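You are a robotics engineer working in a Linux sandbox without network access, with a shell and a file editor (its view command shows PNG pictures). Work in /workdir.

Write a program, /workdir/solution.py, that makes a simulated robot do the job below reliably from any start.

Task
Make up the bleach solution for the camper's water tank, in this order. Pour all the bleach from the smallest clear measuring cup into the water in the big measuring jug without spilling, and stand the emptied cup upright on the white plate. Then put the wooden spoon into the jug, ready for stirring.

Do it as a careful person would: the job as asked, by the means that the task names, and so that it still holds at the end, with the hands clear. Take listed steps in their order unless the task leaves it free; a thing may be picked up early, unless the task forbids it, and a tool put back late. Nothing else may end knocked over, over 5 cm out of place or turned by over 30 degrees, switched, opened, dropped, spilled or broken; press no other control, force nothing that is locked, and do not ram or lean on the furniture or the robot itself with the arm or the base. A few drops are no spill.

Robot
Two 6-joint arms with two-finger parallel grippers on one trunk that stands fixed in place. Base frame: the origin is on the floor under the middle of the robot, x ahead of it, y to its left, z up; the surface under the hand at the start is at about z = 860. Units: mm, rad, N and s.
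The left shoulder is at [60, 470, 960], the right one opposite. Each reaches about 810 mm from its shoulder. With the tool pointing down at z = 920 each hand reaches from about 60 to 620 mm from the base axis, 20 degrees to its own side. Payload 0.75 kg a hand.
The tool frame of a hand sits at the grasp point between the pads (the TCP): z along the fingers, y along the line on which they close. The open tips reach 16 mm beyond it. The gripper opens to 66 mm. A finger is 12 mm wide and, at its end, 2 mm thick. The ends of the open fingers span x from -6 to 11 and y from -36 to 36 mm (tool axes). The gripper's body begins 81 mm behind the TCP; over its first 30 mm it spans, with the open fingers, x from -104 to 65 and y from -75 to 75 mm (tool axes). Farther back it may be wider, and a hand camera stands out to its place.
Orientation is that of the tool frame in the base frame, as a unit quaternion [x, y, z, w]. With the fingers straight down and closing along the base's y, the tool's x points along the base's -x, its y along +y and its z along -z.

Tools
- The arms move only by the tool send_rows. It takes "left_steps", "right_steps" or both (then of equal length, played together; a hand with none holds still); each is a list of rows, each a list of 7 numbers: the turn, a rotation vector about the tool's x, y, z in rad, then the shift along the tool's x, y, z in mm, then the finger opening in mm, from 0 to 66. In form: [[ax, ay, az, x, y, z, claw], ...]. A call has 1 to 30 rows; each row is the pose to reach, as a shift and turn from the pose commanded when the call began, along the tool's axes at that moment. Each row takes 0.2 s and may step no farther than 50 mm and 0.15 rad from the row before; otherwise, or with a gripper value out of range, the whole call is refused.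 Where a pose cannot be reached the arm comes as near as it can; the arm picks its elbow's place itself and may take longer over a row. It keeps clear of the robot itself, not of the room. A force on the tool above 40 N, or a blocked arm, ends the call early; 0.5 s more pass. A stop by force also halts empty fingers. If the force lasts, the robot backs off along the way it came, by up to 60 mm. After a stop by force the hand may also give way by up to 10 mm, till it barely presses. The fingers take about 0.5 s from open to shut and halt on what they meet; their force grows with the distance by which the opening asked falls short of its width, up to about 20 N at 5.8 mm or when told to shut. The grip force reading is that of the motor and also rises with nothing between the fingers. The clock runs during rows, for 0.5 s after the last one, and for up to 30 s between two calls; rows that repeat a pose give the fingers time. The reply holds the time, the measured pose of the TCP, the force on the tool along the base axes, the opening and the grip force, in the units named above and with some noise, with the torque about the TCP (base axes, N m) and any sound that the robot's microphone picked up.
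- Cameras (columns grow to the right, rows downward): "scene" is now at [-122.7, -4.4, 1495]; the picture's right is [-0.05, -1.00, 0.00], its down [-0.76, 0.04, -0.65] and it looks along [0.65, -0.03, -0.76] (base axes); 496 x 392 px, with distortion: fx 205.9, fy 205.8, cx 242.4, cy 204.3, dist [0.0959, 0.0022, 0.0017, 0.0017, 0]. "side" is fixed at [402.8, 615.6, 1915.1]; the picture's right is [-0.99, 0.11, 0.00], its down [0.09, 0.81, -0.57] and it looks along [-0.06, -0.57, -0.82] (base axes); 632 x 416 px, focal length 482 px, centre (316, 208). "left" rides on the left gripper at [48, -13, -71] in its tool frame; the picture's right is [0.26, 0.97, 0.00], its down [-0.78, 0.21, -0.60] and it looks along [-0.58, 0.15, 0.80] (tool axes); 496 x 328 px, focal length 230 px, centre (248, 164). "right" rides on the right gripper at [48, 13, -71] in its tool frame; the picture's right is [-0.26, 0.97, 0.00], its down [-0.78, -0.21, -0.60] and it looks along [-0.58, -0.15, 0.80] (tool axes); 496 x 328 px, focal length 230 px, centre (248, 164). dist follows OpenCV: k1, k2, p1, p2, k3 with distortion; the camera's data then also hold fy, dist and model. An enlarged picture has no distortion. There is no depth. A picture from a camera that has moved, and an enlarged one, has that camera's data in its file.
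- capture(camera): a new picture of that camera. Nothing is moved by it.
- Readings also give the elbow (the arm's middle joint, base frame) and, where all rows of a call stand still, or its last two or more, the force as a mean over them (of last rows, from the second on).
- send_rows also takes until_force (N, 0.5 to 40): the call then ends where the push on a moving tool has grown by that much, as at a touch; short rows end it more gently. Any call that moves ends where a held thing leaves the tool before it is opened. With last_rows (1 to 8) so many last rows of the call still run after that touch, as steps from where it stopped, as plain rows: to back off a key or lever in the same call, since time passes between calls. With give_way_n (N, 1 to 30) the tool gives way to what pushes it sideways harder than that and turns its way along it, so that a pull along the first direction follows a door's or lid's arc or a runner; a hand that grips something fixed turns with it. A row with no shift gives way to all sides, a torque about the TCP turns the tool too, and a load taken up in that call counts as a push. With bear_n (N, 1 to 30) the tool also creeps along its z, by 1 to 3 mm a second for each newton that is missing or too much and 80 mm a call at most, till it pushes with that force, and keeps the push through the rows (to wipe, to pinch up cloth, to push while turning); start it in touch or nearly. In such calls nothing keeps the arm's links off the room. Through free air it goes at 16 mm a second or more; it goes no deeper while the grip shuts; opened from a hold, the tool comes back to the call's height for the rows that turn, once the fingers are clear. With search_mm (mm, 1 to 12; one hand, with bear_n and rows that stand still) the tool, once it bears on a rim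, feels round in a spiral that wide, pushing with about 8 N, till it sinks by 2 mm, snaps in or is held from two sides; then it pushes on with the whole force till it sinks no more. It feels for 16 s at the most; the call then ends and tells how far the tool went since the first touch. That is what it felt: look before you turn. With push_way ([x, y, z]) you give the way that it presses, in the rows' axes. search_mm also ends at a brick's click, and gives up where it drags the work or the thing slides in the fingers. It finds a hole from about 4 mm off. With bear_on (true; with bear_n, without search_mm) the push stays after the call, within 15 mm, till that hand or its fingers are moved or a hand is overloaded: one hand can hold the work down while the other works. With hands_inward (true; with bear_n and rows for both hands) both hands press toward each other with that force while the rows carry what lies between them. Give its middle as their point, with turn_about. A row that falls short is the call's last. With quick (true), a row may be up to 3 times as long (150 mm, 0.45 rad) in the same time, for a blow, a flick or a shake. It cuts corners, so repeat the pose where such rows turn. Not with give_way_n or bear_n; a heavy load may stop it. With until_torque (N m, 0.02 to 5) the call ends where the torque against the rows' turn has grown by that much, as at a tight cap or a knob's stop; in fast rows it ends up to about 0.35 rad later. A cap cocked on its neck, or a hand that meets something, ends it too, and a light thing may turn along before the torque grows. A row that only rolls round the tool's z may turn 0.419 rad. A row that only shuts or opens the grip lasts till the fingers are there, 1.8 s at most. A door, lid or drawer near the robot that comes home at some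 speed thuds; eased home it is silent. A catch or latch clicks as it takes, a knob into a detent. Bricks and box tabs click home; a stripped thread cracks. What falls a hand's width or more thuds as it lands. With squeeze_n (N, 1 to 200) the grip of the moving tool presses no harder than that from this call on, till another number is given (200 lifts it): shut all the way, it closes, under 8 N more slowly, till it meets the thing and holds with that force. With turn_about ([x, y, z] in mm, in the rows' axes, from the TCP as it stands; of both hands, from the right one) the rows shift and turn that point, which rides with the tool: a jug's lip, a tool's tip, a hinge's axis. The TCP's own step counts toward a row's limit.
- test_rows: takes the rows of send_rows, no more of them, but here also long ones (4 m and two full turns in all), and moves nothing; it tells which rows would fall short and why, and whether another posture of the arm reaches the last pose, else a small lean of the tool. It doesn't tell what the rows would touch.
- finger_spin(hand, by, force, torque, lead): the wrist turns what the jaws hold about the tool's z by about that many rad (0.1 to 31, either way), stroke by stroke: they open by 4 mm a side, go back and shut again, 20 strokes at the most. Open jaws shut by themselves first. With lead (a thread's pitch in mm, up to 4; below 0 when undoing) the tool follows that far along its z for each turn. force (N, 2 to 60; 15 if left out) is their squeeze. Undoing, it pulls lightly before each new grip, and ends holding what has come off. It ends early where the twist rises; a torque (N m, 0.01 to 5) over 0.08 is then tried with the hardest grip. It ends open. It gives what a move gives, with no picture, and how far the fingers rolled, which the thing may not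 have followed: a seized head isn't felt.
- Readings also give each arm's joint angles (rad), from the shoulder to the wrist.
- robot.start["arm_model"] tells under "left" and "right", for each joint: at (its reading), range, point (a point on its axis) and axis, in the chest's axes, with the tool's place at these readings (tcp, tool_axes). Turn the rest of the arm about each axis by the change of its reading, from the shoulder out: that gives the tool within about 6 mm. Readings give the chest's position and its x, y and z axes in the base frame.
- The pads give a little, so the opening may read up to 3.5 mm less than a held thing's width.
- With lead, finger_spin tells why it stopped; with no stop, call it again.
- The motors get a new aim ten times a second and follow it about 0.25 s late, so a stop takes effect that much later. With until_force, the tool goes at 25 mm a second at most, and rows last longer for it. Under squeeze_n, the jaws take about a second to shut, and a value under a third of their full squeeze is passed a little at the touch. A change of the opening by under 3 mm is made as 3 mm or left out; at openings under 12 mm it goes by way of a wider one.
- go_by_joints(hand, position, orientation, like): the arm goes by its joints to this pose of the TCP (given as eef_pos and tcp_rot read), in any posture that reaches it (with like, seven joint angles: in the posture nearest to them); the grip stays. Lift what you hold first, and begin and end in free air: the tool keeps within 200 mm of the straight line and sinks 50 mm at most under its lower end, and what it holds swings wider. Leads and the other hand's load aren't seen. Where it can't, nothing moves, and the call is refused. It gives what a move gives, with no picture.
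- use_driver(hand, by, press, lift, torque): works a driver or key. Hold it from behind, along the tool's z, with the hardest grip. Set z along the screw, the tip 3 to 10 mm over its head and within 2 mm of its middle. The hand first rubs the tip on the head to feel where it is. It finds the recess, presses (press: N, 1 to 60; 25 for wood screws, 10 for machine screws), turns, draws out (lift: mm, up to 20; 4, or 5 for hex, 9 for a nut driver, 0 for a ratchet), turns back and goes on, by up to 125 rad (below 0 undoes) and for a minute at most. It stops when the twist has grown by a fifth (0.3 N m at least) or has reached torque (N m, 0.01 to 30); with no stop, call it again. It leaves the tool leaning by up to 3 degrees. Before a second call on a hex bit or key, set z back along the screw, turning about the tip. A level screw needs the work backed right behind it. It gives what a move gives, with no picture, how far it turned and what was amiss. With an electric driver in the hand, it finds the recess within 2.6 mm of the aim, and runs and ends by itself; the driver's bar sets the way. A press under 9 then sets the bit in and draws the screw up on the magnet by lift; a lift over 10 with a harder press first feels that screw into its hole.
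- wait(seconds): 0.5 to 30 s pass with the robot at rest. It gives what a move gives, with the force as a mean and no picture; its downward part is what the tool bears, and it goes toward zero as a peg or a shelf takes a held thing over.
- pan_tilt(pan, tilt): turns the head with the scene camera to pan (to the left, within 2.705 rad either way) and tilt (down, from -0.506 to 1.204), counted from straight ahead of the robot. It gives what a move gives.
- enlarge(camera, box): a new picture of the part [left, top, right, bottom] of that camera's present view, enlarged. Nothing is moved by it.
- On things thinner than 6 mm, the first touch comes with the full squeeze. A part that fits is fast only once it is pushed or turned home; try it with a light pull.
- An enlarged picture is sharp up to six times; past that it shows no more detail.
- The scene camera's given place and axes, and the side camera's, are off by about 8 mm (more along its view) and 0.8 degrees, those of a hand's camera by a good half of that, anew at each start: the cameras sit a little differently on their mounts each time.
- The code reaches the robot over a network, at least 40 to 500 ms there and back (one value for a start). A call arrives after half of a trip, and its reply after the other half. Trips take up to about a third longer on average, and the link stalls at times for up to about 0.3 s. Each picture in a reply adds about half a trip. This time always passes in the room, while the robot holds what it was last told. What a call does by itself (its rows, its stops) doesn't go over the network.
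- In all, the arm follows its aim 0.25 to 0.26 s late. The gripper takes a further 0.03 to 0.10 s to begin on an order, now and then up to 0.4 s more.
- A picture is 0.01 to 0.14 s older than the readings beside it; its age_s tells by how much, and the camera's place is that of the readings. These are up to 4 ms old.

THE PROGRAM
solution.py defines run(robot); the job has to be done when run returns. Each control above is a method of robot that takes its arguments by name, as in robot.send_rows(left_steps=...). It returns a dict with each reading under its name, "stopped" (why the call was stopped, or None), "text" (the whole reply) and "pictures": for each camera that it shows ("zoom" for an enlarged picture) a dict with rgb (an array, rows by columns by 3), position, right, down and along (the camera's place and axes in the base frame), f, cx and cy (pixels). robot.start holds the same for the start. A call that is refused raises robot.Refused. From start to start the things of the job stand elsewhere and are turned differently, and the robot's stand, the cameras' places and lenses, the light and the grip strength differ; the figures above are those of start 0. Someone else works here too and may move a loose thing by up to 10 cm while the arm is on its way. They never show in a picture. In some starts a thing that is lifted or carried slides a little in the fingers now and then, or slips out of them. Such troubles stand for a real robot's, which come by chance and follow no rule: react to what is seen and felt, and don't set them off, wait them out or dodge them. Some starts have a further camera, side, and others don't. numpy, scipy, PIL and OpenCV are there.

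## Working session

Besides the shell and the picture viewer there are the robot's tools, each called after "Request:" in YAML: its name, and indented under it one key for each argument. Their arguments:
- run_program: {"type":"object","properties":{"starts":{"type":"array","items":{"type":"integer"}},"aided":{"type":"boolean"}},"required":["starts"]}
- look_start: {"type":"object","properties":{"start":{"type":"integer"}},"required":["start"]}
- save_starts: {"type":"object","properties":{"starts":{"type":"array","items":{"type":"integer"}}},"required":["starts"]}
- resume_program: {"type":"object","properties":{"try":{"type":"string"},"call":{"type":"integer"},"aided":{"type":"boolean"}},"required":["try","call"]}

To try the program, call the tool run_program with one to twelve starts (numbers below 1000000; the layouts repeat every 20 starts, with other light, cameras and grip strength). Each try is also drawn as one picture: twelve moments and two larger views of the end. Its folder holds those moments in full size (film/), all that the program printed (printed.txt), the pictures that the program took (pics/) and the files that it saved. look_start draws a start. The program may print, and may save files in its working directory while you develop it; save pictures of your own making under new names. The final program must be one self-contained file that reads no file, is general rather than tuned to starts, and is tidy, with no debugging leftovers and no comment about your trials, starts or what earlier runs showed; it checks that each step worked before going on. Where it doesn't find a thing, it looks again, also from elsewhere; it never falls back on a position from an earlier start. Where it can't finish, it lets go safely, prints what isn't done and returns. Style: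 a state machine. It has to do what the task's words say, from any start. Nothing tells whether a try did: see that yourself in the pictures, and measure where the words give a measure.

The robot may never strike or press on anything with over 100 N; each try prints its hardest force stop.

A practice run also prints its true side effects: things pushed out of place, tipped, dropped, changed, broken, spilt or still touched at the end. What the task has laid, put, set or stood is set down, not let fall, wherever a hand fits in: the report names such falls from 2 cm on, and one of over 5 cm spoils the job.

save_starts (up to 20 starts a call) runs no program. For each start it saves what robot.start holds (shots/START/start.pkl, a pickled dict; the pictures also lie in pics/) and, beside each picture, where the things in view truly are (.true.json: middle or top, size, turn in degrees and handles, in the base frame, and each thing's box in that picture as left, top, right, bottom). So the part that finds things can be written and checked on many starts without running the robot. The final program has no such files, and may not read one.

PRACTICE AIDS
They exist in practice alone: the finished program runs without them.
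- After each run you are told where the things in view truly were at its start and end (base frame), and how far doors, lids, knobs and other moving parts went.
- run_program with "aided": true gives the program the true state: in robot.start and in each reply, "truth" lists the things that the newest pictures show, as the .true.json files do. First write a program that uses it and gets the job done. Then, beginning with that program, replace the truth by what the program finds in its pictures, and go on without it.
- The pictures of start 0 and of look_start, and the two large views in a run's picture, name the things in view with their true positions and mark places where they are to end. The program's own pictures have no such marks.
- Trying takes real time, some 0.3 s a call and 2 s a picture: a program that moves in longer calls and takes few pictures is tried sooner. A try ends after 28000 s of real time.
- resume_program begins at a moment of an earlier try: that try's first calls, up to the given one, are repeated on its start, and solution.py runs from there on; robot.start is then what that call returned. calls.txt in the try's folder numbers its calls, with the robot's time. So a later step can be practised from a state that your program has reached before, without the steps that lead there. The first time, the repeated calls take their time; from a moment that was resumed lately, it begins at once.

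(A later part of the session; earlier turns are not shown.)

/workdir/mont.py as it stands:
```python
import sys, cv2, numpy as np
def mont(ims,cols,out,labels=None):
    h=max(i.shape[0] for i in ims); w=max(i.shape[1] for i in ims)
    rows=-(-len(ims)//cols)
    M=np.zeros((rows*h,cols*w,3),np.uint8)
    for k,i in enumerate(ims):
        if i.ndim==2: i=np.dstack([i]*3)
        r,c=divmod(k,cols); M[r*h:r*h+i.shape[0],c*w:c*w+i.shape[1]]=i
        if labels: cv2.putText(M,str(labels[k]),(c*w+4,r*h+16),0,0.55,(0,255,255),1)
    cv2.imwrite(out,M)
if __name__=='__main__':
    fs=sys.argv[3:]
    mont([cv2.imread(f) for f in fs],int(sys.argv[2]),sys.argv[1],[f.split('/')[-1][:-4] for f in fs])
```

Request:
run_program:
  starts: [0,1,2,3]
  aided: true

```text
start 0: the program ran to its end; ended at 58 s after 48 calls; force stops 0; side effects: none; picture: runs/003_start0/film.png
truly, at the start (base frame, mm): small measuring cup middle [387.0, -285.0, 891.0], turned -151.0 degrees; measuring jug middle [438.0, -99.0, 932.0], turned 75.0 degrees; side plate middle [480.0, -435.0, 870.0], turned -90.0 degrees; wooden spoon middle [415.0, 174.0, 868.0], turned -76.0 degrees; outer sink cupboard door turn button middle [297.0, 551.0, 777.0], turned to 0.0 degrees (shut 0.0, open 90.0); inner sink cupboard door turn button middle [297.0, 379.0, 777.0], turned to 0.0 degrees (shut 0.0, open 90.0); pump cupboard door turn button middle [296.0, -134.0, 777.0], turned to 0.0 degrees (shut 0.0, open 90.0); tank cupboard door turn button middle [296.0, -306.0, 777.0], turned to 0.0 degrees (shut 0.0, open 90.0)
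truly, at the end (base frame, mm): small measuring cup middle [387.0, -285.0, 891.0], turned -151.0 degrees; measuring jug middle [438.0, -99.0, 932.0], turned 75.0 degrees; side plate middle [480.0, -435.0, 870.0], turned -90.0 degrees; wooden spoon middle [415.0, 174.0, 868.0], turned -76.0 degrees; tank cupboard door turn button middle [296.0, -306.0, 777.0], turned to 0.0 degrees (shut 0.0, open 90.0); pump cupboard door turn button middle [296.0, -134.0, 777.0], turned to 0.0 degrees (shut 0.0, open 90.0); outer sink cupboard door turn button middle [297.0, 551.0, 777.0], turned to 0.0 degrees (shut 0.0, open 90.0); inner sink cupboard door turn button middle [297.0, 379.0, 777.0], turned to 0.0 degrees (shut 0.0, open 90.0); sponge middle [380.0, -650.0, 876.0]
truly, parts that move: outer sink cupboard door turn button turns from 0 (shut) to 90 (open) degrees: 0 at the start, 0 to 0 on the way, 0 at the end; inner sink cupboard door turn button turns from 0 (shut) to 90 (open) degrees: 0 at the start, 0 to 0 on the way, 0 at the end; pump cupboard door turn button turns from 0 (shut) to 90 (open) degrees: 0 at the start, 0 to 0 on the way, 0 at the end; tank cupboard door turn button turns from 0 (shut) to 90 (open) degrees: 0 at the start, 0 to 0 on the way, 0 at the end
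8] [ 0.   0.9 -0.1 -0.4  0.2 -0.2] [-0.1  0.9  0.  -0.3  0.2 -0.2] [ 1.1 -1.5 -3.3] [ 0.4 -0.2 -0.4] [8.85, -0.41, 5.6]
3 9.7 None [ 0.59 -0.02  1.16 -0.1   1.78  0.28] [-0.4  0.1  0.7  0.6  0.  -0.2] [-0.1  0.2  0.5  0.2  0.  -0.1] [-0.1 -0.2 -3.8] [ 0.4 -0.1 -0.2] [-6.97, -6.01, -7.29]
4 12.8 None [ 1.07 -0.14  1.59 -0.54  1.57  0.44] [-0.4  1.9 -0.3  0.6  0.3 -0.2] [-0.   1.9 -0.1  0.2  0.3  0.1] [  1.3   4.1 -11. ] [ 0.5  0.3 -0.1] [7.25, 12.21, 6.51]
5 17.1 None [-0.42 -0.29  1.5   0.67  1.84 -1.34] [ 0.2  1.4  0.7 -0.4 -0.3  0.1] [ 0.2  1.4  0.7 -0.4 -0.1  0.1] [  4.8  -2.4 -10.5] [ 0.4  0.  -0.3] [3.39, 0.8, -6.24]
6 20.4 None [ 0.19  0.17  1.04  0.3   1.88 -1.19] [-0.3 -0.   0.9  0.1 -0.3 -0.3] [-0.2  0.1  0.7  0.  -0.3 -0.3] [ 0.3 -1.2 -3.9] [ 0.4  0.  -0.3] [-14.77, -3.59, -10.77]
7 24.4 None [ 0.53  0.2   1.02 -0.07  1.85  0.75] [-0.2  0.3  0.4  0.3  0.3 -0.3] [-0.2  0.3  0.4  0.3  0.2 -0.2] [-0.4 -0.8 -4.4] [ 0.3  0.2 -0.2] [-11.44, -7.6, -7.95]
8 27.6 None [ 0.33  0.1   0.74  0.14  2.07 -0.09] [ 0.2  1.9  0.7 -0.3 -0.4  0.3] [ 0.2  1.8  0.7 -0.2 -0.4  0.3] [  9.4   3.7 -14.6] [ 0.3  0.3 -0.1] [5.34, 3.21, -2.0]
9 31.2 None [ 0.92  0.    1.44 -0.44  1.63  1.36] [-0.3  2.  -0.1  0.6  0.2 -0.2] [-0.2  1.9  0.   0.5  0.1 -0.1] [  2.1   3.4 -13.8] [0.4 0.3 0.4] [10.7, 12.57, 6.56]
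10 34.9 None [ 0.39  0.05  1.16  0.09  1.76 -0.18] [ 0.   0.2  0.7 -0.1 -0.1 -0.1] [ 0.   0.3  0.4  0.   0.  -0.1] [-0.1  0.4 -4.1] [ 0.3  0.  -0.5] [-13.51, -4.63, -11.71]
11 38.2 None [-0.07 -0.03  1.15  0.48  1.9  -1.21] [ 0.1  1.7  0.8 -0.5 -0.5  0.2] [ 0.1  1.7  0.8 -0.3 -0.4  0.1] [  7.3  -1.  -13.9] [ 0.5  0.3 -0.4] [6.69, 1.24, -1.88]
12 41.6 None [ 0.66  0.03  1.3  -0.17  1.65 -0.13] [-0.3  0.2 -0.3  0.3  0.6 -0.5] [-0.2  0.4 -0.3  0.1  0.6 -0.4] [-0.3 -1.3 -0.7] [ 0.5  0.2 -0.6] [0.53, -0.61, 5.67]
13 44.7 None [ 0.32  0.22  0.81  0.17  2.01 -0.74] [ 0.2  0.1  0.7 -0.4 -0.2  0.3] [ 0.2  0.2  0.6 -0.3 -0.1  0.3] [-0.1  0.6 -3.8] [ 0.4  0.3 -0.2] [-16.97, -4.52, -15.66]
14 48.5 None [-0.33 -0.17  1.54  0.66  1.78 -2.37] [ 0.2  1.8 -0.2 -0.3  0.2  0.4] [ 0.2  1.8 -0.1 -0.3  0.1  0.2] [ 4.7 -1.9 -9.2] [0.8 0.1 0. ] [12.48, -4.49, 7.06]
15 52.1 None [-0.12 -0.5   2.02  0.6   1.29 -0.95] [-0.2  1.5 -0.1  0.1  0.4 -0.3] [-0.2  1.4  0.  -0.   0.4 -0.2] [ 2.1 -1.1 -6.8] [ 0.4 -0.2 -0.3] [9.54, -3.47, 4.5]
16 56.2 None [ 0.76 -0.6   2.05 -0.31  1.15  1.12] [-0.3  1.3 -0.1  0.5  0.4 -0.6] [-0.3  1.3 -0.   0.4  0.4 -0.6] [ 1.3  0.9 -6.9] [ 0.4  0.3 -0.6] [7.37, 5.05, 4.61]

start 1: the program ran to its end; ended at 66 s after 48 calls; force stops 0; side effects: none; picture: runs/003_start1/film.png
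truly, at the start (base frame, mm): small measuring cup middle [506.0, -199.0, 891.0], turned 95.0 degrees; measuring jug middle [576.0, 34.0, 932.0], turned 173.0 degrees; side plate middle [579.0, -362.0, 870.0], turned 165.0 degrees; wooden spoon middle [500.0, 317.0, 868.0], turned -49.0 degrees; sponge middle [430.0, -600.0, 876.0]; inner sink cupboard door turn button middle [347.0, 429.0, 777.0], turned to 0.0 degrees (shut 0.0, open 90.0); outer sink cupboard door turn button middle [347.0, 601.0, 777.0], turned to 0.0 degrees (shut 0.0, open 90.0); tank cupboard door turn button middle [347.0, -256.0, 777.0], turned to 0.0 degrees (shut 0.0, open 90.0)
truly, at the end (base frame, mm): small measuring cup middle [506.0, -199.0, 891.0], turned 95.0 degrees; measuring jug middle [576.0, 34.0, 932.0], turned 173.0 degrees; side plate middle [579.0, -362.0, 870.0], turned 165.0 degrees; wooden spoon middle [500.0, 317.0, 868.0], turned -49.0 degrees; inner sink cupboard door turn button middle [347.0, 429.0, 777.0], turned to 0.0 degrees (shut 0.0, open 90.0); outer sink cupboard door turn button middle [347.0, 601.0, 777.0], turned to 0.0 degrees (shut 0.0, open 90.0); tank cupboard door turn button middle [347.0, -256.0, 777.0], turned to 0.0 degrees (shut 0.0, open 90.0)
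truly, parts that move: inner sink cupboard door turn button turns from 0 (shut) to 90 (open) degrees: 0 at the start, 0 to 0 on the way, 0 at the end; outer sink cupboard door turn button turns from 0 (shut) to 90 (open) degrees: 0 at the start, 0 to 0 on the way, 0 at the end; tank cupboard door turn button turns from 0 (shut) to 90 (open) degrees: 0 at the start, 0 to 0 on the way, 0 at the end; pump cupboard door turn button turns from 0 (shut) to 90 (open) degrees: 0 at the start, 0 to 0 on the way, 0 at the end
[ 0.   1.6 -0.4  0.   0.6 -0.4] [ 0.   1.4 -0.2  0.   0.5 -0.3] [ 2.5  1.  -8.2] [-0.1  0.4 -0.2] [10.44, 3.68, 6.15]
3 9.9 None [ 0.93  0.38  0.89 -0.51  1.65  0.94] [-0.3  0.4  0.8  0.6 -0.1 -0.2] [-0.2  0.5  0.5  0.3  0.1 -0.1] [ 0.6 -0.2 -7.3] [ 0.2  0.1 -0.5] [-12.48, -18.1, -12.59]
4 14.3 None [-0.02  0.04  1.15  0.58  1.64 -1.05] [ 0.2  2.1 -0.2 -0.5  0.1  0.4] [ 0.1  2.1 -0.2 -0.4  0.2  0.4] [  7.9  -0.4 -13.8] [ 0.4 -0.2 -0.6] [10.23, 1.32, 3.59]
5 19.0 None [ 1.24 -0.21  1.8  -0.84  1.29  1.44] [-0.3  1.6 -0.3  0.6  0.3 -0.4] [-0.1  1.5 -0.1  0.6  0.2 -0.2] [  0.8   2.9 -10.3] [0.1 0.6 0.1] [4.61, 12.55, 5.7]
6 24.5 None [-0.    0.2   1.1   0.62  1.65 -2.06] [ 0.2  0.3  0.5 -0.7  0.1 -0. ] [ 0.2  0.3  0.5 -0.7  0.1 -0.1] [ 0.  -0.4 -6.6] [ 0.1  0.3 -0.2] [-16.6, 1.04, -11.12]
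7 28.4 None [ 0.22 -0.08  1.65  0.47  1.08 -0.66] [-0.3  2.1 -0.4  0.1  0.7 -0.5] [-0.2  1.9  0.   0.   0.3 -0.2] [  3.9  -0.3 -13.9] [ 0.3 -0.2 -0.8] [15.17, 1.84, 5.98]
8 32.6 None [ 0.73 -0.09  1.62 -0.3   1.07  1.11] [-0.2  1.8  0.6  0.3  0.1 -0.3] [-0.2  1.8  0.5  0.3  0.1 -0.3] [  1.7   0.9 -18.2] [0.5 0.4 0.5] [4.89, 2.76, -2.61]
9 36.6 None [ 0.27  0.04  1.18  0.3   1.49 -0.37] [ 0.3  0.3  0.8 -0.6 -0.2  0.2] [ 0.3  0.3  0.6 -0.5 -0.2  0.1] [ 0.1  0.2 -6.5] [0.5 0.3 0.1] [-14.29, -2.99, -12.38]
10 40.0 None [ 0.14  0.23  1.18  0.54  1.46 -0.98] [ 0.2  0.3  0.3 -0.7  0.3  0.1] [ 0.2  0.4  0.3 -0.5  0.3  0. ] [-1.2 -0.2 -5.5] [ 0.5  0.3 -0.7] [-8.38, -0.73, -1.55]
11 44.0 None [ 0.72 -0.01  1.33 -0.23  1.34  0.55] [-0.3  2.  -0.2  0.6  0.2 -0.4] [-0.3  1.9 -0.1  0.5  0.2 -0.3] [  4.6   2.8 -15. ] [0.1 0.8 0.3] [13.1, 10.2, 9.69]
12 48.0 None [ 0.65 -0.09  1.58 -0.14  1.08 -0.92] [ 0.   1.9 -0.   0.1  0.2 -0.1] [ 0.   1.8 -0.   0.1  0.2 -0.1] [  2.6   2.8 -14.2] [0.5 0.2 0.2] [11.21, 10.26, 6.92]
13 52.2 None [ 0.94 -0.01  1.36 -0.47  1.39  0.76] [-0.2  0.2  0.9  0.5 -0.2 -0.2] [-0.1  0.2  0.8  0.3 -0.1 -0.1] [-0.5 -0.4 -6.5] [0.4 0.1 0.2] [-6.98, -11.83, -10.36]
14 55.9 None [ 0.38 -0.37  1.96  0.21  0.83  1.09] [ 0.2  1.7 -0.5 -0.3  0.8 -0.3] [ 0.2  1.5 -0.3 -0.1  0.5  0. ] [ 2.2  1.9 -9.3] [ 0.3  0.2 -0.1] [11.26, 4.85, 6.36]
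15 60.1 None [ 1.    0.31  0.73 -0.53  1.83  0.8 ] [-0.3  0.3  0.8  0.6 -0.1  0.2] [-0.2  0.3  0.6  0.5 -0.   0.2] [ 0.3  0.7 -6.2] [ 0.3  0.3 -0.1] [-10.45, -18.32, -17.43]
16 64.0 None [ 0.48 -0.28  1.48  0.07  1.31 -0.43] [ 0.1  1.8 -0.4 -0.1  0.7  0.2] [ 0.   1.6 -0.3 -0.   0.6  0.1] [  4.3   2.7 -10.2] [ 0.7 -0.1  0.6] [10.09, 6.94, 10.73]

start 2: the program ran to its end; ended at 64 s after 48 calls; force stops 0; side effects: none; picture: runs/003_start2/film.png
truly, at the start (base frame, mm): small measuring cup middle [543.0, -135.0, 891.0], turned -172.0 degrees; measuring jug middle [572.0, 10.0, 932.0], turned 108.0 degrees; side plate middle [416.0, -290.0, 870.0], turned -98.0 degrees; wooden spoon middle [500.0, 244.0, 868.0], turned -5.0 degrees; sponge middle [430.0, -600.0, 876.0]; inner sink cupboard door turn button middle [347.0, 429.0, 777.0], turned to 0.0 degrees (shut 0.0, open 90.0); outer sink cupboard door turn button middle [347.0, 601.0, 777.0], turned to 0.0 degrees (shut 0.0, open 90.0); tank cupboard door turn button middle [347.0, -256.0, 777.0], turned to 0.0 degrees (shut 0.0, open 90.0)
truly, at the end (base frame, mm): small measuring cup middle [543.0, -135.0, 891.0], turned -172.0 degrees; measuring jug middle [572.0, 10.0, 932.0], turned 108.0 degrees; side plate middle [416.0, -290.0, 870.0], turned -98.0 degrees; wooden spoon middle [500.0, 244.0, 868.0], turned -5.0 degrees; inner sink cupboard door turn button middle [347.0, 429.0, 777.0], turned to 0.0 degrees (shut 0.0, open 90.0); outer sink cupboard door turn button middle [347.0, 601.0, 777.0], turned to 0.0 degrees (shut 0.0, open 90.0); tank cupboard door turn button middle [347.0, -256.0, 777.0], turned to 0.0 degrees (shut 0.0, open 90.0)
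truly, parts that move: inner sink cupboard door turn button turns from 0 (shut) to 90 (open) degrees: 0 at the start, 0 to 0 on the way, 0 at the end; outer sink cupboard door turn button turns from 0 (shut) to 90 (open) degrees: 0 at the start, 0 to 0 on the way, 0 at the end; tank cupboard door turn button turns from 0 (shut) to 90 (open) degrees: 0 at the start, 0 to 0 on the way, 0 at the end; pump cupboard door turn button turns from 0 (shut) to 90 (open) degrees: 0 at the start, 0 to 0 on the way, 0 at the end
0.54] [ 0.3  1.4 -0.2 -0.   0.5 -0.1] [ 0.   1.3 -0.1 -0.   0.4 -0.2] [ 1.4  1.5 -7.9] [0.7 0.1 0.2] [9.31, 6.63, 7.0]
3 9.9 None [ 1.05  0.42  0.83 -0.54  1.73  1.04] [-0.2  0.2  0.8  0.5 -0.2 -0.3] [-0.2  0.3  0.6  0.5 -0.1 -0.3] [-0.2 -0.1 -6.4] [ 0.3  0.6 -0.5] [-11.33, -21.85, -14.11]
4 14.1 None [ 0.1  -0.11  1.32  0.54  1.56 -0.97] [ 0.1  2.1 -0.6 -0.5  0.6  0.3] [ 0.1  1.9 -0.3 -0.3  0.2  0.1] [  7.    0.9 -11.8] [ 0.7 -0.2 -0.2] [16.36, 1.77, 12.48]
5 17.7 None [ 0.27  0.39  0.56  0.43  1.93 -0.85] [-0.1 -0.3  1.6 -0.1 -0.7 -0.4] [-0.1 -0.2  1.4 -0.1 -0.6 -0.4] [ 1.1 -1.  -4.5] [ 0.4  0.5 -0.5] [-23.17, -6.92, -20.5]
6 22.4 None [ 1.41 -0.14  1.74 -0.86  1.41  1.9 ] [-0.3  1.9 -0.3  0.6  0.3 -0.4] [-0.2  1.8  0.   0.4 -0.  -0.2] [  1.    4.2 -11.5] [ 0.1  0.3 -0.3] [2.62, 15.56, 5.67]
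7 27.5 None [ 0.1   0.08  1.24  0.6   1.57 -1.32] [ 0.2  0.2  0.9 -0.3 -0.1  0.1] [ 0.   0.2  0.8 -0.2 -0.1  0.1] [-0.6 -0.3 -6.6] [0.3 0.1 0.1] [-15.63, -0.29, -11.03]
8 32.2 None [ 0.9  -0.1   1.63 -0.39  1.12  1.29] [-0.2  2.  -0.1  0.3  0.4 -0.4] [-0.2  2.  -0.1  0.3  0.4 -0.3] [  2.1   2.5 -15.1] [ 0.7  0.1 -0.4] [8.96, 10.33, 5.67]
9 36.0 None [ 0.42 -0.06  1.3   0.24  1.43 -0.24] [ 0.2  0.2  0.7 -0.5 -0.   0.2] [ 0.1  0.2  0.7 -0.2  0.   0.1] [-0.6  0.2 -6. ] [ 0.4 -0.1 -0.5] [-10.62, -3.56, -8.96]
10 39.3 None [ 0.25  0.1   1.36  0.51  1.36 -0.91] [ 0.2  0.1 -0.2 -0.5  0.3  0.6] [ 0.2  0.2 -0.1 -0.4  0.3  0.5] [-1.1 -0.3 -1.7] [ 0.4  0.6 -0.1] [1.98, 0.87, 7.02]
11 43.2 None [ 0.89 -0.02  1.35 -0.31  1.38  0.71] [-0.3  1.8  0.9  0.5 -0.2 -0.5] [-0.2  1.8  0.6  0.2 -0.1 -0.1] [  3.3   3.7 -18.1] [0.3 0.2 0.1] [1.95, 0.49, -6.64]
12 47.0 None [ 0.83 -0.11  1.61 -0.24  1.11 -0.73] [ 0.2  2.1 -0.4 -0.2  0.5  0.4] [ 0.2  2.  -0.3 -0.2  0.4  0.4] [  2.2   3.8 -14. ] [0.4 0.4 0.2] [10.22, 13.05, 7.43]
13 50.9 None [ 1.1   0.02  1.32 -0.53  1.47  0.9 ] [-0.3  0.1  0.8  0.7 -0.4 -0.6] [-0.3  0.1  0.7  0.7 -0.2 -0.5] [-0.5 -0.5 -6. ] [0.5 0.2 0.2] [-5.91, -14.24, -11.48]
14 54.4 None [ 0.61 -0.44  2.01 -0.    0.82  1.4 ] [ 0.4  1.5 -0.3 -0.6  0.3  0. ] [ 0.2  1.5 -0.  -0.5  0.3  0. ] [ 2.   1.5 -9.9] [0.5 0.5 0. ] [9.93, 8.31, 7.16]
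15 58.8 None [ 1.14  0.38  0.61 -0.58  1.93  0.88] [-0.3  0.1  0.9  0.6 -0.3  0. ] [-0.3  0.1  0.9  0.6 -0.3  0. ] [ 0.8  0.6 -5.6] [ 0.4  0.5 -0.4] [-5.77, -14.56, -11.69]
16 62.5 None [ 0.71 -0.32  1.53 -0.06  1.32 -0.21] [ 0.3  1.6 -0.1 -0.2  0.2  0.3] [ 0.3  1.5  0.  -0.2  0.1  0.3] [  3.5   4.4 -10. ] [0.6 0.2 0.1] [8.74, 9.61, 11.95]

start 3: the program ran to its end; ended at 70 s after 48 calls; force stops 0; side effects: none; picture: runs/003_start3/film.png
truly, at the start (base frame, mm): small measuring cup middle [447.0, -65.0, 891.0], turned 60.0 degrees; measuring jug middle [460.0, 93.0, 932.0], turned -70.0 degrees; side plate middle [341.0, -347.0, 870.0], turned 36.0 degrees; wooden spoon middle [370.0, 293.0, 868.0], turned 173.0 degrees; sponge middle [330.0, -600.0, 876.0]; inner sink cupboard door turn button middle [247.0, 429.0, 777.0], turned to 0.0 degrees (shut 0.0, open 90.0); funnel middle [590.0, -580.0, 922.0], turned -70.0 degrees; outer sink cupboard door turn button middle [247.0, 601.0, 777.0], turned to 0.0 degrees (shut 0.0, open 90.0); tank cupboard door turn button middle [247.0, -256.0, 777.0], turned to 0.0 degrees (shut 0.0, open 90.0)
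truly, at the end (base frame, mm): small measuring cup middle [447.0, -65.0, 891.0], turned 60.0 degrees; measuring jug middle [460.0, 93.0, 932.0], turned -70.0 degrees; side plate middle [341.0, -347.0, 870.0], turned 36.0 degrees; wooden spoon middle [370.0, 293.0, 868.0], turned 173.0 degrees; pump cupboard door turn button middle [247.0, -84.0, 777.0], turned to 0.0 degrees (shut 0.0, open 90.0); inner sink cupboard door turn button middle [247.0, 429.0, 777.0], turned to 0.0 degrees (shut 0.0, open 90.0); tank cupboard door turn button middle [247.0, -256.0, 777.0], turned to 0.0 degrees (shut 0.0, open 90.0); outer sink cupboard door turn button middle [247.0, 601.0, 777.0], turned to 0.0 degrees (shut 0.0, open 90.0)
truly, parts that move: inner sink cupboard door turn button turns from 0 (shut) to 90 (open) degrees: 0 at the start, 0 to 0 on the way, 0 at the end; outer sink cupboard door turn button turns from 0 (shut) to 90 (open) degrees: 0 at the start, 0 to 0 on the way, 0 at the end; tank cupboard door turn button turns from 0 (shut) to 90 (open) degrees: 0 at the start, 0 to 0 on the way, 0 at the end; pump cupboard door turn button turns from 0 (shut) to 90 (open) degrees: 0 at the start, 0 to 0 on the way, 0 at the end
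1.4 -0.3 -0.   0.8  0.1] [ 0.3  1.4 -0.2 -0.1  0.8  0.1] [ 0.4  1.9 -6.6] [0.2 0.4 0. ] [4.0, 8.7, 7.22]
3 11.1 None [ 1.27  0.38  0.89 -0.57  1.82  1.23] [-0.2  0.1  1.1  0.5 -0.5  0.1] [-0.2  0.1  1.   0.5 -0.5  0.1] [ 0.1 -0.6 -6. ] [ 0.4  0.8 -0.1] [-4.75, -19.98, -11.62]
4 15.8 None [ 0.29 -0.39  1.59  0.46  1.48 -0.81] [ 0.3  1.6 -0.3 -0.5  0.6  0.2] [ 0.3  1.6 -0.2 -0.4  0.6  0.2] [ 4.4  1.2 -8.9] [0.4 0.5 0.1] [10.35, 4.35, 10.1]
5 19.9 None [ 0.59  0.38  0.71  0.26  1.88 -0.9 ] [-0.2 -0.1  1.3 -0.  -0.5  0.3] [-0.2  0.3  0.5 -0.  -0.1  0.1] [ 1.6 -1.1 -4.9] [0.3 0.  0. ] [-18.63, -12.71, -16.03]
6 24.7 None [ 1.15  0.63  0.49 -0.5   2.02  1.32] [-0.2 -0.   1.4  0.5 -0.8 -0.3] [-0.2  0.3  0.8  0.4 -0.3 -0.3] [ 0.8  0.1 -5.6] [ 0.1  0.6 -1.3] [-9.53, -24.27, -13.85]
7 28.9 None [ 0.78  0.41  0.64  0.02  1.9  -0.03] [ 0.2  2.9 -0.5 -0.4  0.6  0.4] [ 0.2  2.7 -0.4 -0.3  0.6  0.4] [  4.3   6.3 -21.1] [ 0.2 -0.2 -0.2] [19.42, 20.58, 16.36]
8 32.6 None [ 0.44  0.02  1.1   0.36  1.71 -0.75] [ 0.5  2.2 -0.2 -0.7  0.2  0.4] [ 0.3  2.1 -0.  -0.4  0.1  0.3] [  6.7   3.5 -14.6] [ 0.6  0.3 -0.1] [14.61, 8.16, 11.0]
9 36.9 None [ 0.96  0.51  0.57 -0.22  1.94  0.84] [-0.1  0.1  1.   0.3 -0.4 -0.4] [-0.1  0.2  0.9  0.1 -0.3 -0.4] [ 0.6  0.1 -5.1] [ 0.5  0.2 -1. ] [-13.45, -20.97, -15.44]
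10 42.2 None [ 0.25 -0.25  1.63  0.56  1.44 -1.91] [ 0.3  1.8 -0.1 -0.5  0.3  0.4] [ 0.2  1.7 -0.  -0.5  0.2  0.3] [  4.2   1.  -10.9] [ 0.7 -0.2  0.1] [13.02, 3.94, 8.2]
11 46.7 None [ 0.64 -0.41  1.96  0.21  0.95 -0.18] [-0.2  1.8 -0.2 -0.   0.5 -0.3] [-0.1  1.7 -0.  -0.   0.3 -0.2] [  2.9   1.  -11.1] [-0.   0.8 -0.1] [11.44, 5.87, 6.18]
12 51.1 None [ 1.21 -0.16  1.7  -0.52  1.25  1.59] [-0.3  0.2  0.5  0.5 -0.1 -0.5] [-0.1  0.3  0.3  0.3  0.1 -0.2] [-0.5 -0.8 -4.5] [ 0.4  0.2 -0.4] [-2.31, -11.56, -7.44]
13 55.5 None [ 0.68 -0.27  1.52  0.11  1.38  0.  ] [ 0.3  1.7  0.7 -0.3 -0.2  0.3] [ 0.1  1.7  0.6 -0.1 -0.2  0.2] [  4.2   3.7 -14.8] [ 0.4  0.5 -0.2] [2.19, 3.67, -5.55]
14 59.2 None [ 0.42 -0.16  1.67  0.46  1.24 -0.77] [ 0.2  0.1 -0.2 -0.5  0.4  0.1] [ 0.1  0.1 -0.  -0.3  0.4  0. ] [-1.7 -0.7 -1.5] [0.6 0.3 0.4] [-0.16, 0.81, 6.26]
15 63.7 None [ 0.96  0.38  0.79 -0.22  1.82  1.02] [-0.2  0.1  0.9  0.3 -0.4 -0.2] [-0.2  0.3  0.7  0.3 -0.4 -0.1] [ 0.9  0.2 -5.6] [ 0.4  0.4 -0.5] [-11.63, -18.34, -14.36]
16 67.6 None [ 1.17 -0.11  1.45 -0.41  1.46  1.37] [-0.3  2.2 -0.3  0.4  0.4 -0.3] [-0.2  2.1 -0.1  0.4  0.3 -0.3] [  2.1   4.9 -13.5] [ 0.3  0.8 -0.7] [6.99, 14.39, 8.68]
```

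```bash
cd /workdir; cat > dv.py <<'E'
import numpy as np, cv2, pickle
from scipy.spatial.transform import Rotation as Rot
from scipy.optimize import least_squares
from scipy.ndimage import map_coordinates, gaussian_filter
from mont import mont
class Cam:
    def __init__(s,pic):
        s.p=np.array(pic['position'],float);R=np.array([pic['right'],pic['down'],pic['along']],float)
        u,_,v=np.linalg.svd(R);s.R=u@v;s.f=pic['f'];s.c=np.array([pic['cx'],pic['cy']]);s.rgb=pic['rgb']
    def proj(s,P):
        X=(np.asarray(P)-s.p)@s.R.T;return s.f*X[...,:2]/X[...,2:]+s.c
    def moved(s,x):
        import copy;c=copy.copy(s);c.p=s.p+x[:3];c.R=s.R@Rot.from_rotvec(x[3:]).as_matrix().T;return c
def circ(c,r,z,n=72):
    a=np.linspace(0,2*np.pi,n,endpoint=False);return np.c_[c[0]+r*np.cos(a),c[1]+r*np.sin(a),np.full(n,z)]
def jugaxis(t):
    y=np.radians(t['yaw']);return np.array(t['centre'][:2])-14.5*np.array([np.cos(y),np.sin(y)])
def draw(cam,T,sc=1):
    im=cv2.resize(cam.rgb[:,:,::-1],None,fx=sc,fy=sc,interpolation=cv2.INTER_CUBIC)
    c=T['small measuring cup']['centre'];j=jugaxis(T['measuring jug']);p=T['side plate']['centre']
    for P in [circ(c,27,922),circ(c,20.5,860),circ(j,60,1005),circ(j,50,860),circ(p,100,880)]:
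        for u in cam.proj(P): cv2.circle(im,tuple(np.round((u)*sc).astype(int)),1,(0,0,255),-1)
    return im
E
python3 -c "
from dv import *
L=pickle.load(open('runs/003_start1/log.pkl','rb'))
T={t['name']:t for t in L[0][1]['truth']}
mont([draw(Cam(l[5]['pictures']['right']),T) for l in L[1:13]],4,'pics/a.png')
print(L[1][5]['truth'][:3])
"
```

```text
[{'name': 'small measuring cup', 'centre': [506.0, -199.0, 891.0], 'size': [54.0, 53.0, 62.0], 'yaw': 95.0, 'tilt': 0, 'foot_top_z': [860.0, 922.0]}, {'name': 'measuring jug', 'centre': [576.0, 34.0, 932.0], 'size': [173.0, 120.0, 145.0], 'yaw': 173.0, 'tilt': 0, 'foot_top_z': [860.0, 1005.0], 'handles': [[496.0, 44.0, 940.0]]}, {'name': 'side plate', 'centre': [579.0, -362.0, 870.0], 'size': [200.0, 197.0, 20.0], 'yaw': 165.0, 'tilt': 0, 'foot_top_z': [860.0, 880.0]}]
```

View /workdir/pics/a.png

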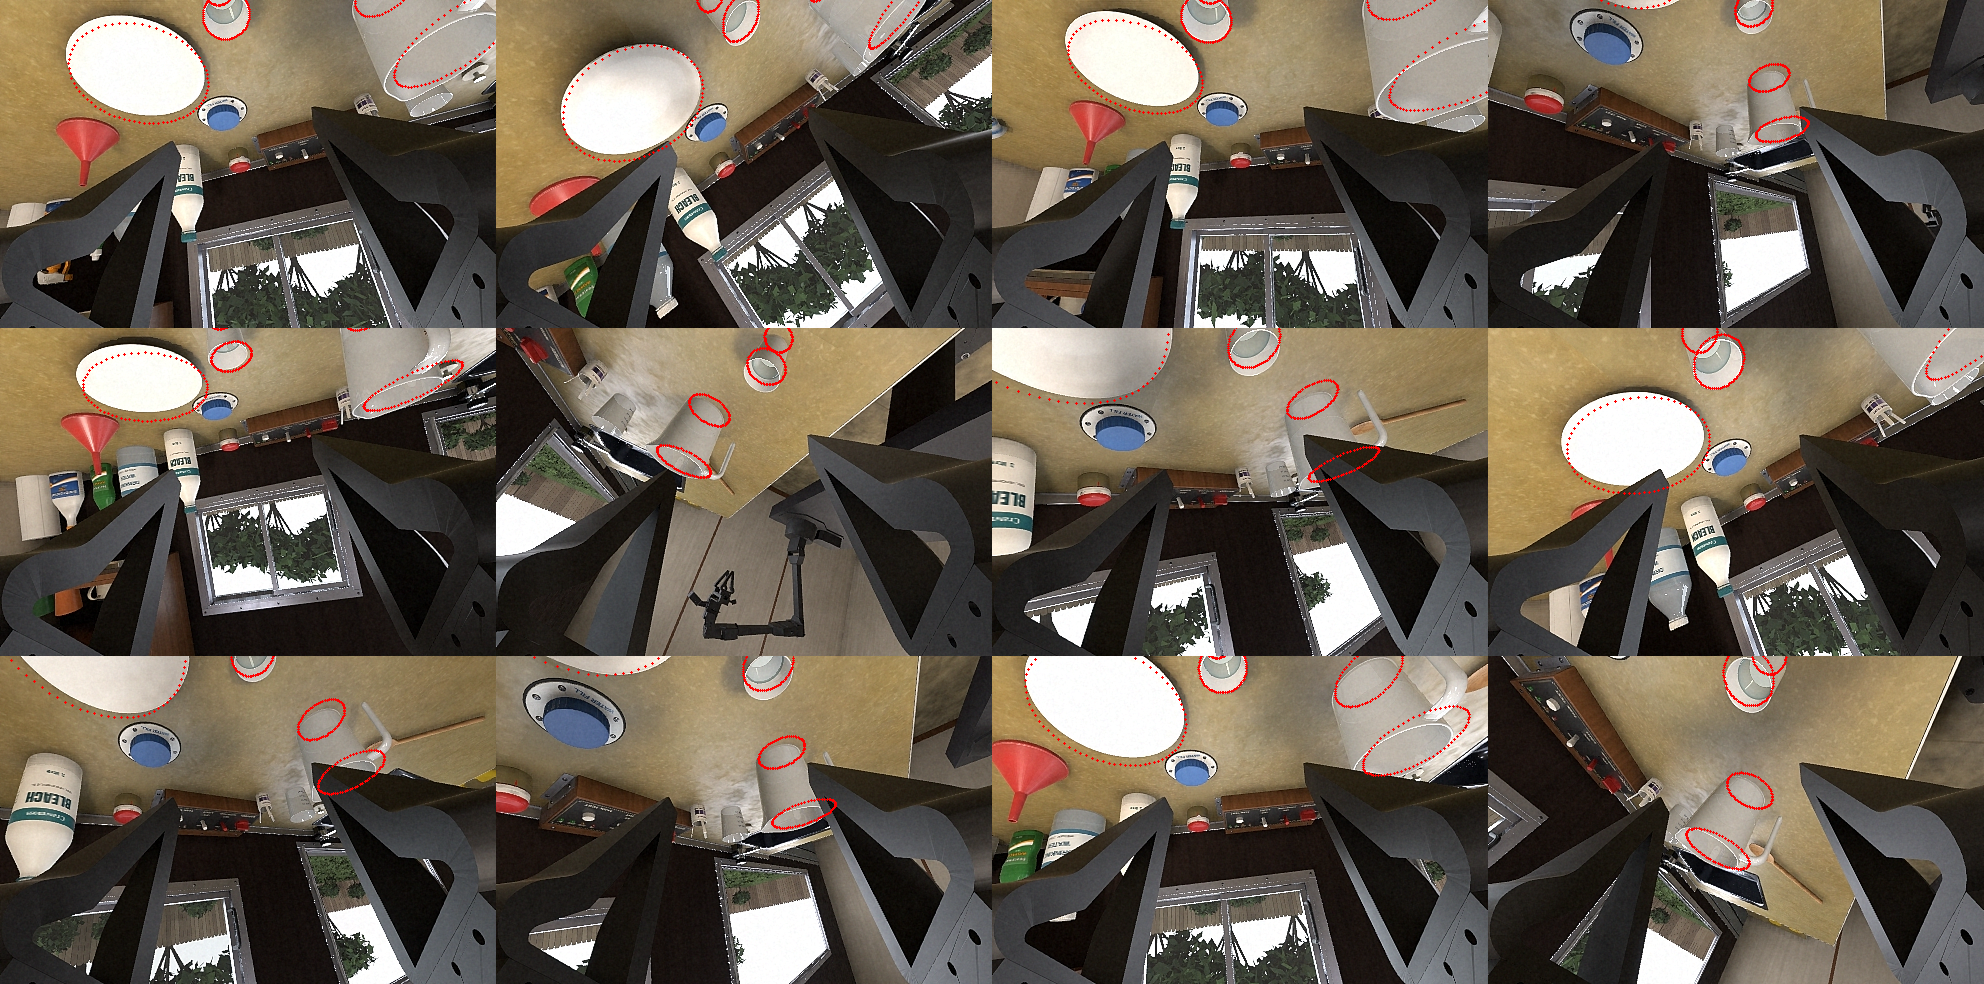

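```bash
cd /workdir; cat >> dv.py <<'E'
def feats(rgb,s=1.0):
    L=np.log(cv2.GaussianBlur(rgb.astype(np.float32),(0,0),s)+12)
    return np.dstack([L.mean(2),(L[...,0]+L[...,1])/2-L[...,2],L[...,0]-L[...,1]])
def samp(F,uv):
    sh=uv.shape[:-1];u=uv.reshape(-1,1,2).astype(np.float32)
    n=len(u);pad=(-n)%1000
    u=np.concatenate([u,np.zeros((pad,1,2),np.float32)]).reshape(-1,1000,2)
    o=cv2.remap(F,u-0.5,None,cv2.INTER_LINEAR,borderMode=cv2.BORDER_CONSTANT,borderValue=(np.nan,)*4)
    return o.reshape(-1,F.shape[2])[:n].reshape(*sh,F.shape[2])
def vessel(eye,c,r0,r1,h,z0=860,n=24,skip=None):
    base=np.array([c[0],c[1],z0]);d=eye-base;k=(r1-r0)/h;a0=np.arctan2(d[1],d[0]);da=np.arccos(np.clip((r0+k*d[2])/np.hypot(d[0],d[1]),-1,1))
    A=[];Z=[];TT=[]
    a=a0+np.linspace(da,2*np.pi-da,n);A+=[a];Z+=[np.full(n,h)];TT+=[np.c_[-np.sin(a),np.cos(a),0*a]]
    a=a0+np.linspace(-da,da,n//2);A+=[a];Z+=[np.zeros(n//2)];TT+=[np.c_[-np.sin(a),np.cos(a),0*a]]
    for s in(-1,1):
        a=np.full(n//2,a0+s*da);A+=[a];Z+=[np.linspace(.1,.9,n//2)*h];TT+=[np.c_[k*np.cos(a),k*np.sin(a),1+0*a]]
    a=np.concatenate(A);z=np.concatenate(Z);r=r0+k*z
    P=base+np.c_[r*np.cos(a),r*np.sin(a),z];T=np.vstack(TT);I=np.tile(base+[0,0,h/2],(len(a),1))
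    if skip is not None:
        ok=(np.abs(np.angle(np.exp(1j*(a-skip))))>0.7)|(z<h*0.6);P,T,I=P[ok],T[ok],I[ok]
    return P,T,I
def disc(c,r,z,n=48):
    P=circ(c,r,z,n);I=np.tile([c[0],c[1],z],(n,1));return P,np.cross([0,0,1],P-I)/r,I
def normals(cam,P,T,I):
    u=cam.proj(P);t=cam.proj(P+T)-u;n=t[:,::-1]*[1,-1];n/=np.linalg.norm(n,axis=1,keepdims=True)+1e-9
    n*=np.sign(((u-cam.proj(I))*n).sum(1))[:,None];return u,n
def find(F,u,n,L):
    t=np.arange(-L-2,L+2.1,0.5);S=samp(F,u[:,None]+t[None,:,None]*n[:,None])
    D=S[:,4:]-S[:,:-4];t=t[2:-2]
    E=np.maximum(D[...,1],0)*2+np.abs(D[...,0])*0.7
    E=np.where(S[:,:-4,0]>4.2,E,0);E=np.where(S[:,4:,0]>3.9,E,0)
    E=np.nan_to_num(E);k=(E*np.exp(-.5*(t/L)**2)).argmax(1);e=E[np.arange(len(u)),k]
    return u+t[k,None]*n,np.clip(e/0.25,0,1)**2
def fit(F,model,x0,sig,Ls=(20,14,9,6,4,3)):
    x=np.array(x0,float);x0=x.copy()
    for L in Ls:
        u,n=normals(*model(x));m,w=find(F,u,n,L)
        def res(x):
            c,P,_,_=model(x);r=((c.proj(P)-m)*n).sum(1)*w/(L/5);return np.r_[np.sign(r)*np.sqrt(np.log1p(r*r)),(x-x0)/sig]
        x=least_squares(res,x,x_scale=sig,max_nfev=20).x
    c,P,_,_=model(x);r=((c.proj(P)-m)*n).sum(1)
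    return x,m,w,r
E
cat > t1.py <<'E'
from dv import *
L=pickle.load(open('runs/002_start0/log.pkl','rb'))
T={t['name']:t for t in L[0][1]['truth']}
ims=[]
for k,(name,pi,x0) in enumerate([('cup',1,[387,-285,20.5,27,62]),('cup',2,[387,-285,20.5,27,62]),('jug',1,[434,-113,50,60,145]),('cup',6,[387,-285,20.5,27,62])]):
    cam=Cam(L[pi][1]['pictures']['zoom']);F=feats(cam.rgb)
    skip=np.radians(255) if name=='jug' else None
    x,m,w,r=fit(F,lambda x:(cam,*vessel(cam.p,x[:2],x[2],x[3],x[4],n=60,skip=skip)),x0,np.array([30,30,5,5,5.]),Ls=(30,20,14,9,6,4,3))
    print(name,np.round(x,1),np.median(abs(r)))
    im=cam.rgb[:,:,::-1].copy()
    for u,ww in zip(m,w): cv2.circle(im,tuple(np.round(u).astype(int)),1,(0,int(255*ww),255-int(255*ww)),-1)
    ims.append(im)
cam=Cam(L[2][1]['pictures']['zoom']);F=feats(cam.rgb)
x,m,w,r=fit(F,lambda x:(cam,*disc(x[:2],x[2],879)),[480,-435,100],np.array([30,30,5.]),Ls=(30,20,14,9,6,4,3));print(x,np.median(abs(r)))
# rectified spoon and jug rim
def rect(cam,c,yaw,w,h,z,s=3):
    g=np.stack(np.meshgrid((np.arange(w*s)-w*s/2)/s,(np.arange(h*s)-h*s/2)/s),-1);cs,sn=np.cos(yaw),np.sin(yaw)
    P=np.dstack([c[0]+g[...,0]*cs+g[...,1]*sn,c[1]+g[...,0]*sn-g[...,1]*cs,np.full(g.shape[:2],z)])
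    im=cv2.remap(cam.rgb[:,:,::-1],(cam.proj(P)-.5).astype(np.float32),None,cv2.INTER_CUBIC)
    for i in range(0,w*s,10*s):
        for j in range(0,h*s,10*s): cv2.circle(im,(i,j),1 if (i-w*s//2)%(50*s) or (j-h*s//2)%(50*s) else 2,(255,0,0),-1)
    return im
a=rect(Cam(L[3][1]['pictures']['zoom']),[415,174],np.radians(-76),360,100,868)
b=rect(Cam(L[1][1]['pictures']['zoom']),[434,-113],np.radians(75),260,180,1004)
mont(ims,4,'pics/a.png');c=cv2.imread('pics/a.png');mont([a,b],2,'pics/b.png');mont([c,cv2.imread('pics/b.png')],1,'pics/a.png')
E
python3 t1.py
```

```text
cup [ 400.5 -301.8   21.1   27.1   61.9] 0.021625495221717354
cup [ 400.6 -301.8   21.1   27.1   61.9] 0.014475162699805722Traceback (most recent call last):
  File "/workdir/t1.py", line 8, in <module>
    x,m,w,r=fit(F,lambda x:(cam,*vessel(cam.p,x[:2],x[2],x[3],x[4],n=60,skip=skip)),x0,np.array([30,30,5,5,5.]),Ls=(30,20,14,9,6,4,3))
            ~~~^^^^^^^^^^^^^^^^^^^^^^^^^^^^^^^^^^^^^^^^^^^^^^^^^^^^^^^^^^^^^^^^^^^^^^^^^^^^^^^^^^^^^^^^^^^^^^^^^^^^^^^^^^^^^^^^^^^^^^^
  File "/workdir/dv.py", line 63, in fit
    x=least_squares(res,x,x_scale=sig,max_nfev=20).x
      ~~~~~~~~~~~~~^^^^^^^^^^^^^^^^^^^^^^^^^^^^^^^
    return func(*args, **kwargs)
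    result = trf(vector_fun.fun, vector_fun.jac, x0, f0, J0, lb, ub, ftol, xtol,
                 gtol, max_nfev, x_scale, loss_function, tr_solver,
                 tr_options.copy(), verbose, callback=callback_wrapped)
    return trf_no_bounds(
        fun, jac, x0, f0, J0, ftol, xtol, gtol, max_nfev, x_scale,
        loss_function, tr_solver, tr_options, verbose, callback=callback)
    f_new = fun(x_new)
    self._update_fun()
    ~~~~~~~~~~~~~~~~^^
    self.f = self.fun_wrapped(xp_copy(self.x))
             ~~~~~~~~~~~~~~~~^^^^^^^^^^^^^^^^^
    return np.atleast_1d(self.fun(x))
                         ~~~~~~~~^^^
    return self.f(x, *self.args, **self.kwargs)
           ~~~~~~^^^^^^^^^^^^^^^^^^^^^^^^^^^^^^
  File "/workdir/dv.py", line 62, in res
    c,P,_,_=model(x);r=((c.proj(P)-m)*n).sum(1)*w/(L/5);return np.r_[np.sign(r)*np.sqrt(np.log1p(r*r)),(x-x0)/sig]
                         ~~~~~~~~~^~
ValueError: operands could not be broadcast together with shapes (123,2) (125,2) 
```

View /workdir/pics/a.png

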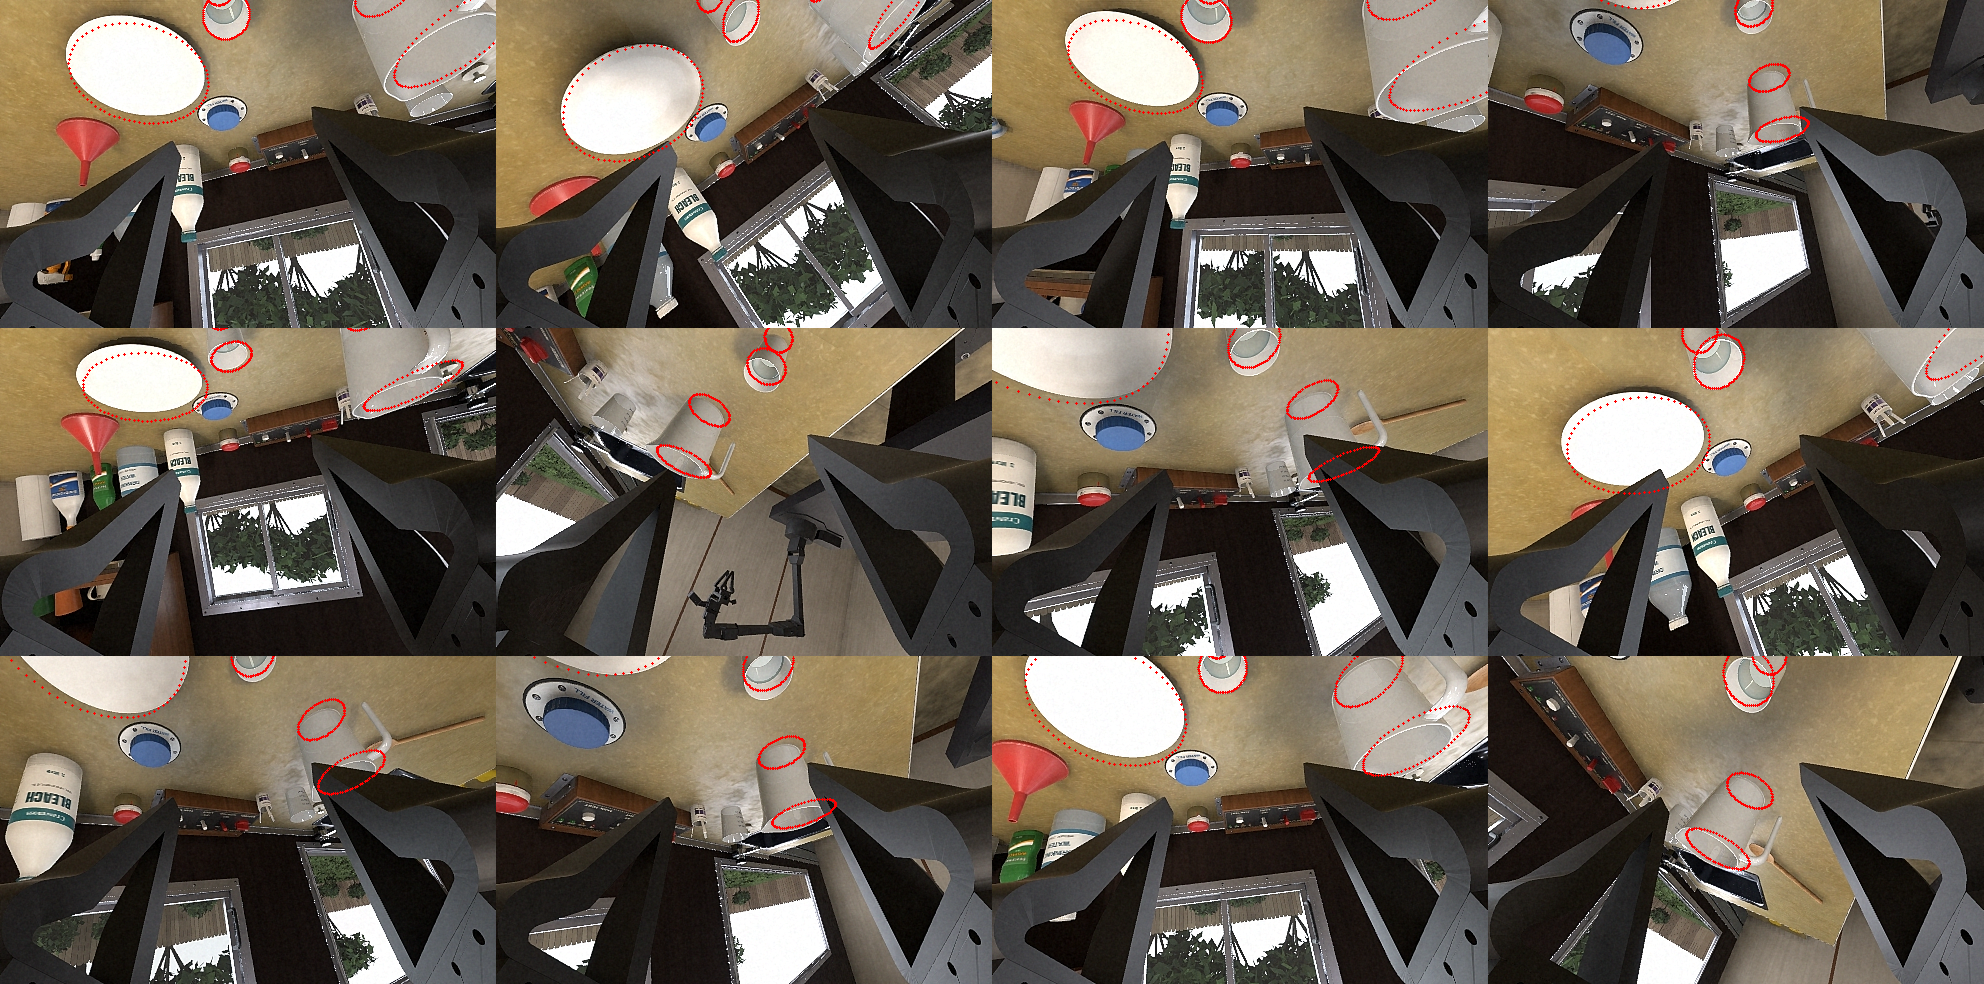

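```bash
cd /workdir; python3 - <<'E'
s=open('dv.py').read()
s=s.replace("ok=(np.abs(np.angle(np.exp(1j*(a-skip))))>0.7)|(z<h*0.6);P,T,I=P[ok],T[ok],I[ok]","P[:,:2]+=(np.c_[np.cos(a),np.sin(a)]*(12.5*np.exp(-(np.angle(np.exp(1j*(a-skip)))/0.3)**2)*np.clip((z-h+35)/35,0,1)**2)[:,None])")
open('dv.py','w').write(s)
E
sed -i 's/\[415,174\]/[427,159]/; s/\[434,-113\],np/[447,-127],np/' t1.py; python3 t1.py
```

```text
cup [ 400.5 -301.8   21.1   27.1   61.9] 0.021625495221717354
cup [ 400.6 -301.8   21.1   27.1   61.9] 0.014475162699805722
jug [ 449.5 -130.5   50.6   60.   142.7] 0.029553070415830468
cup [ 396.3 -292.    22.3   27.7   60.9] 0.3938180880220865
[ 495.7745121  -454.02680498  100.96383707] 0.5227129895580789
```

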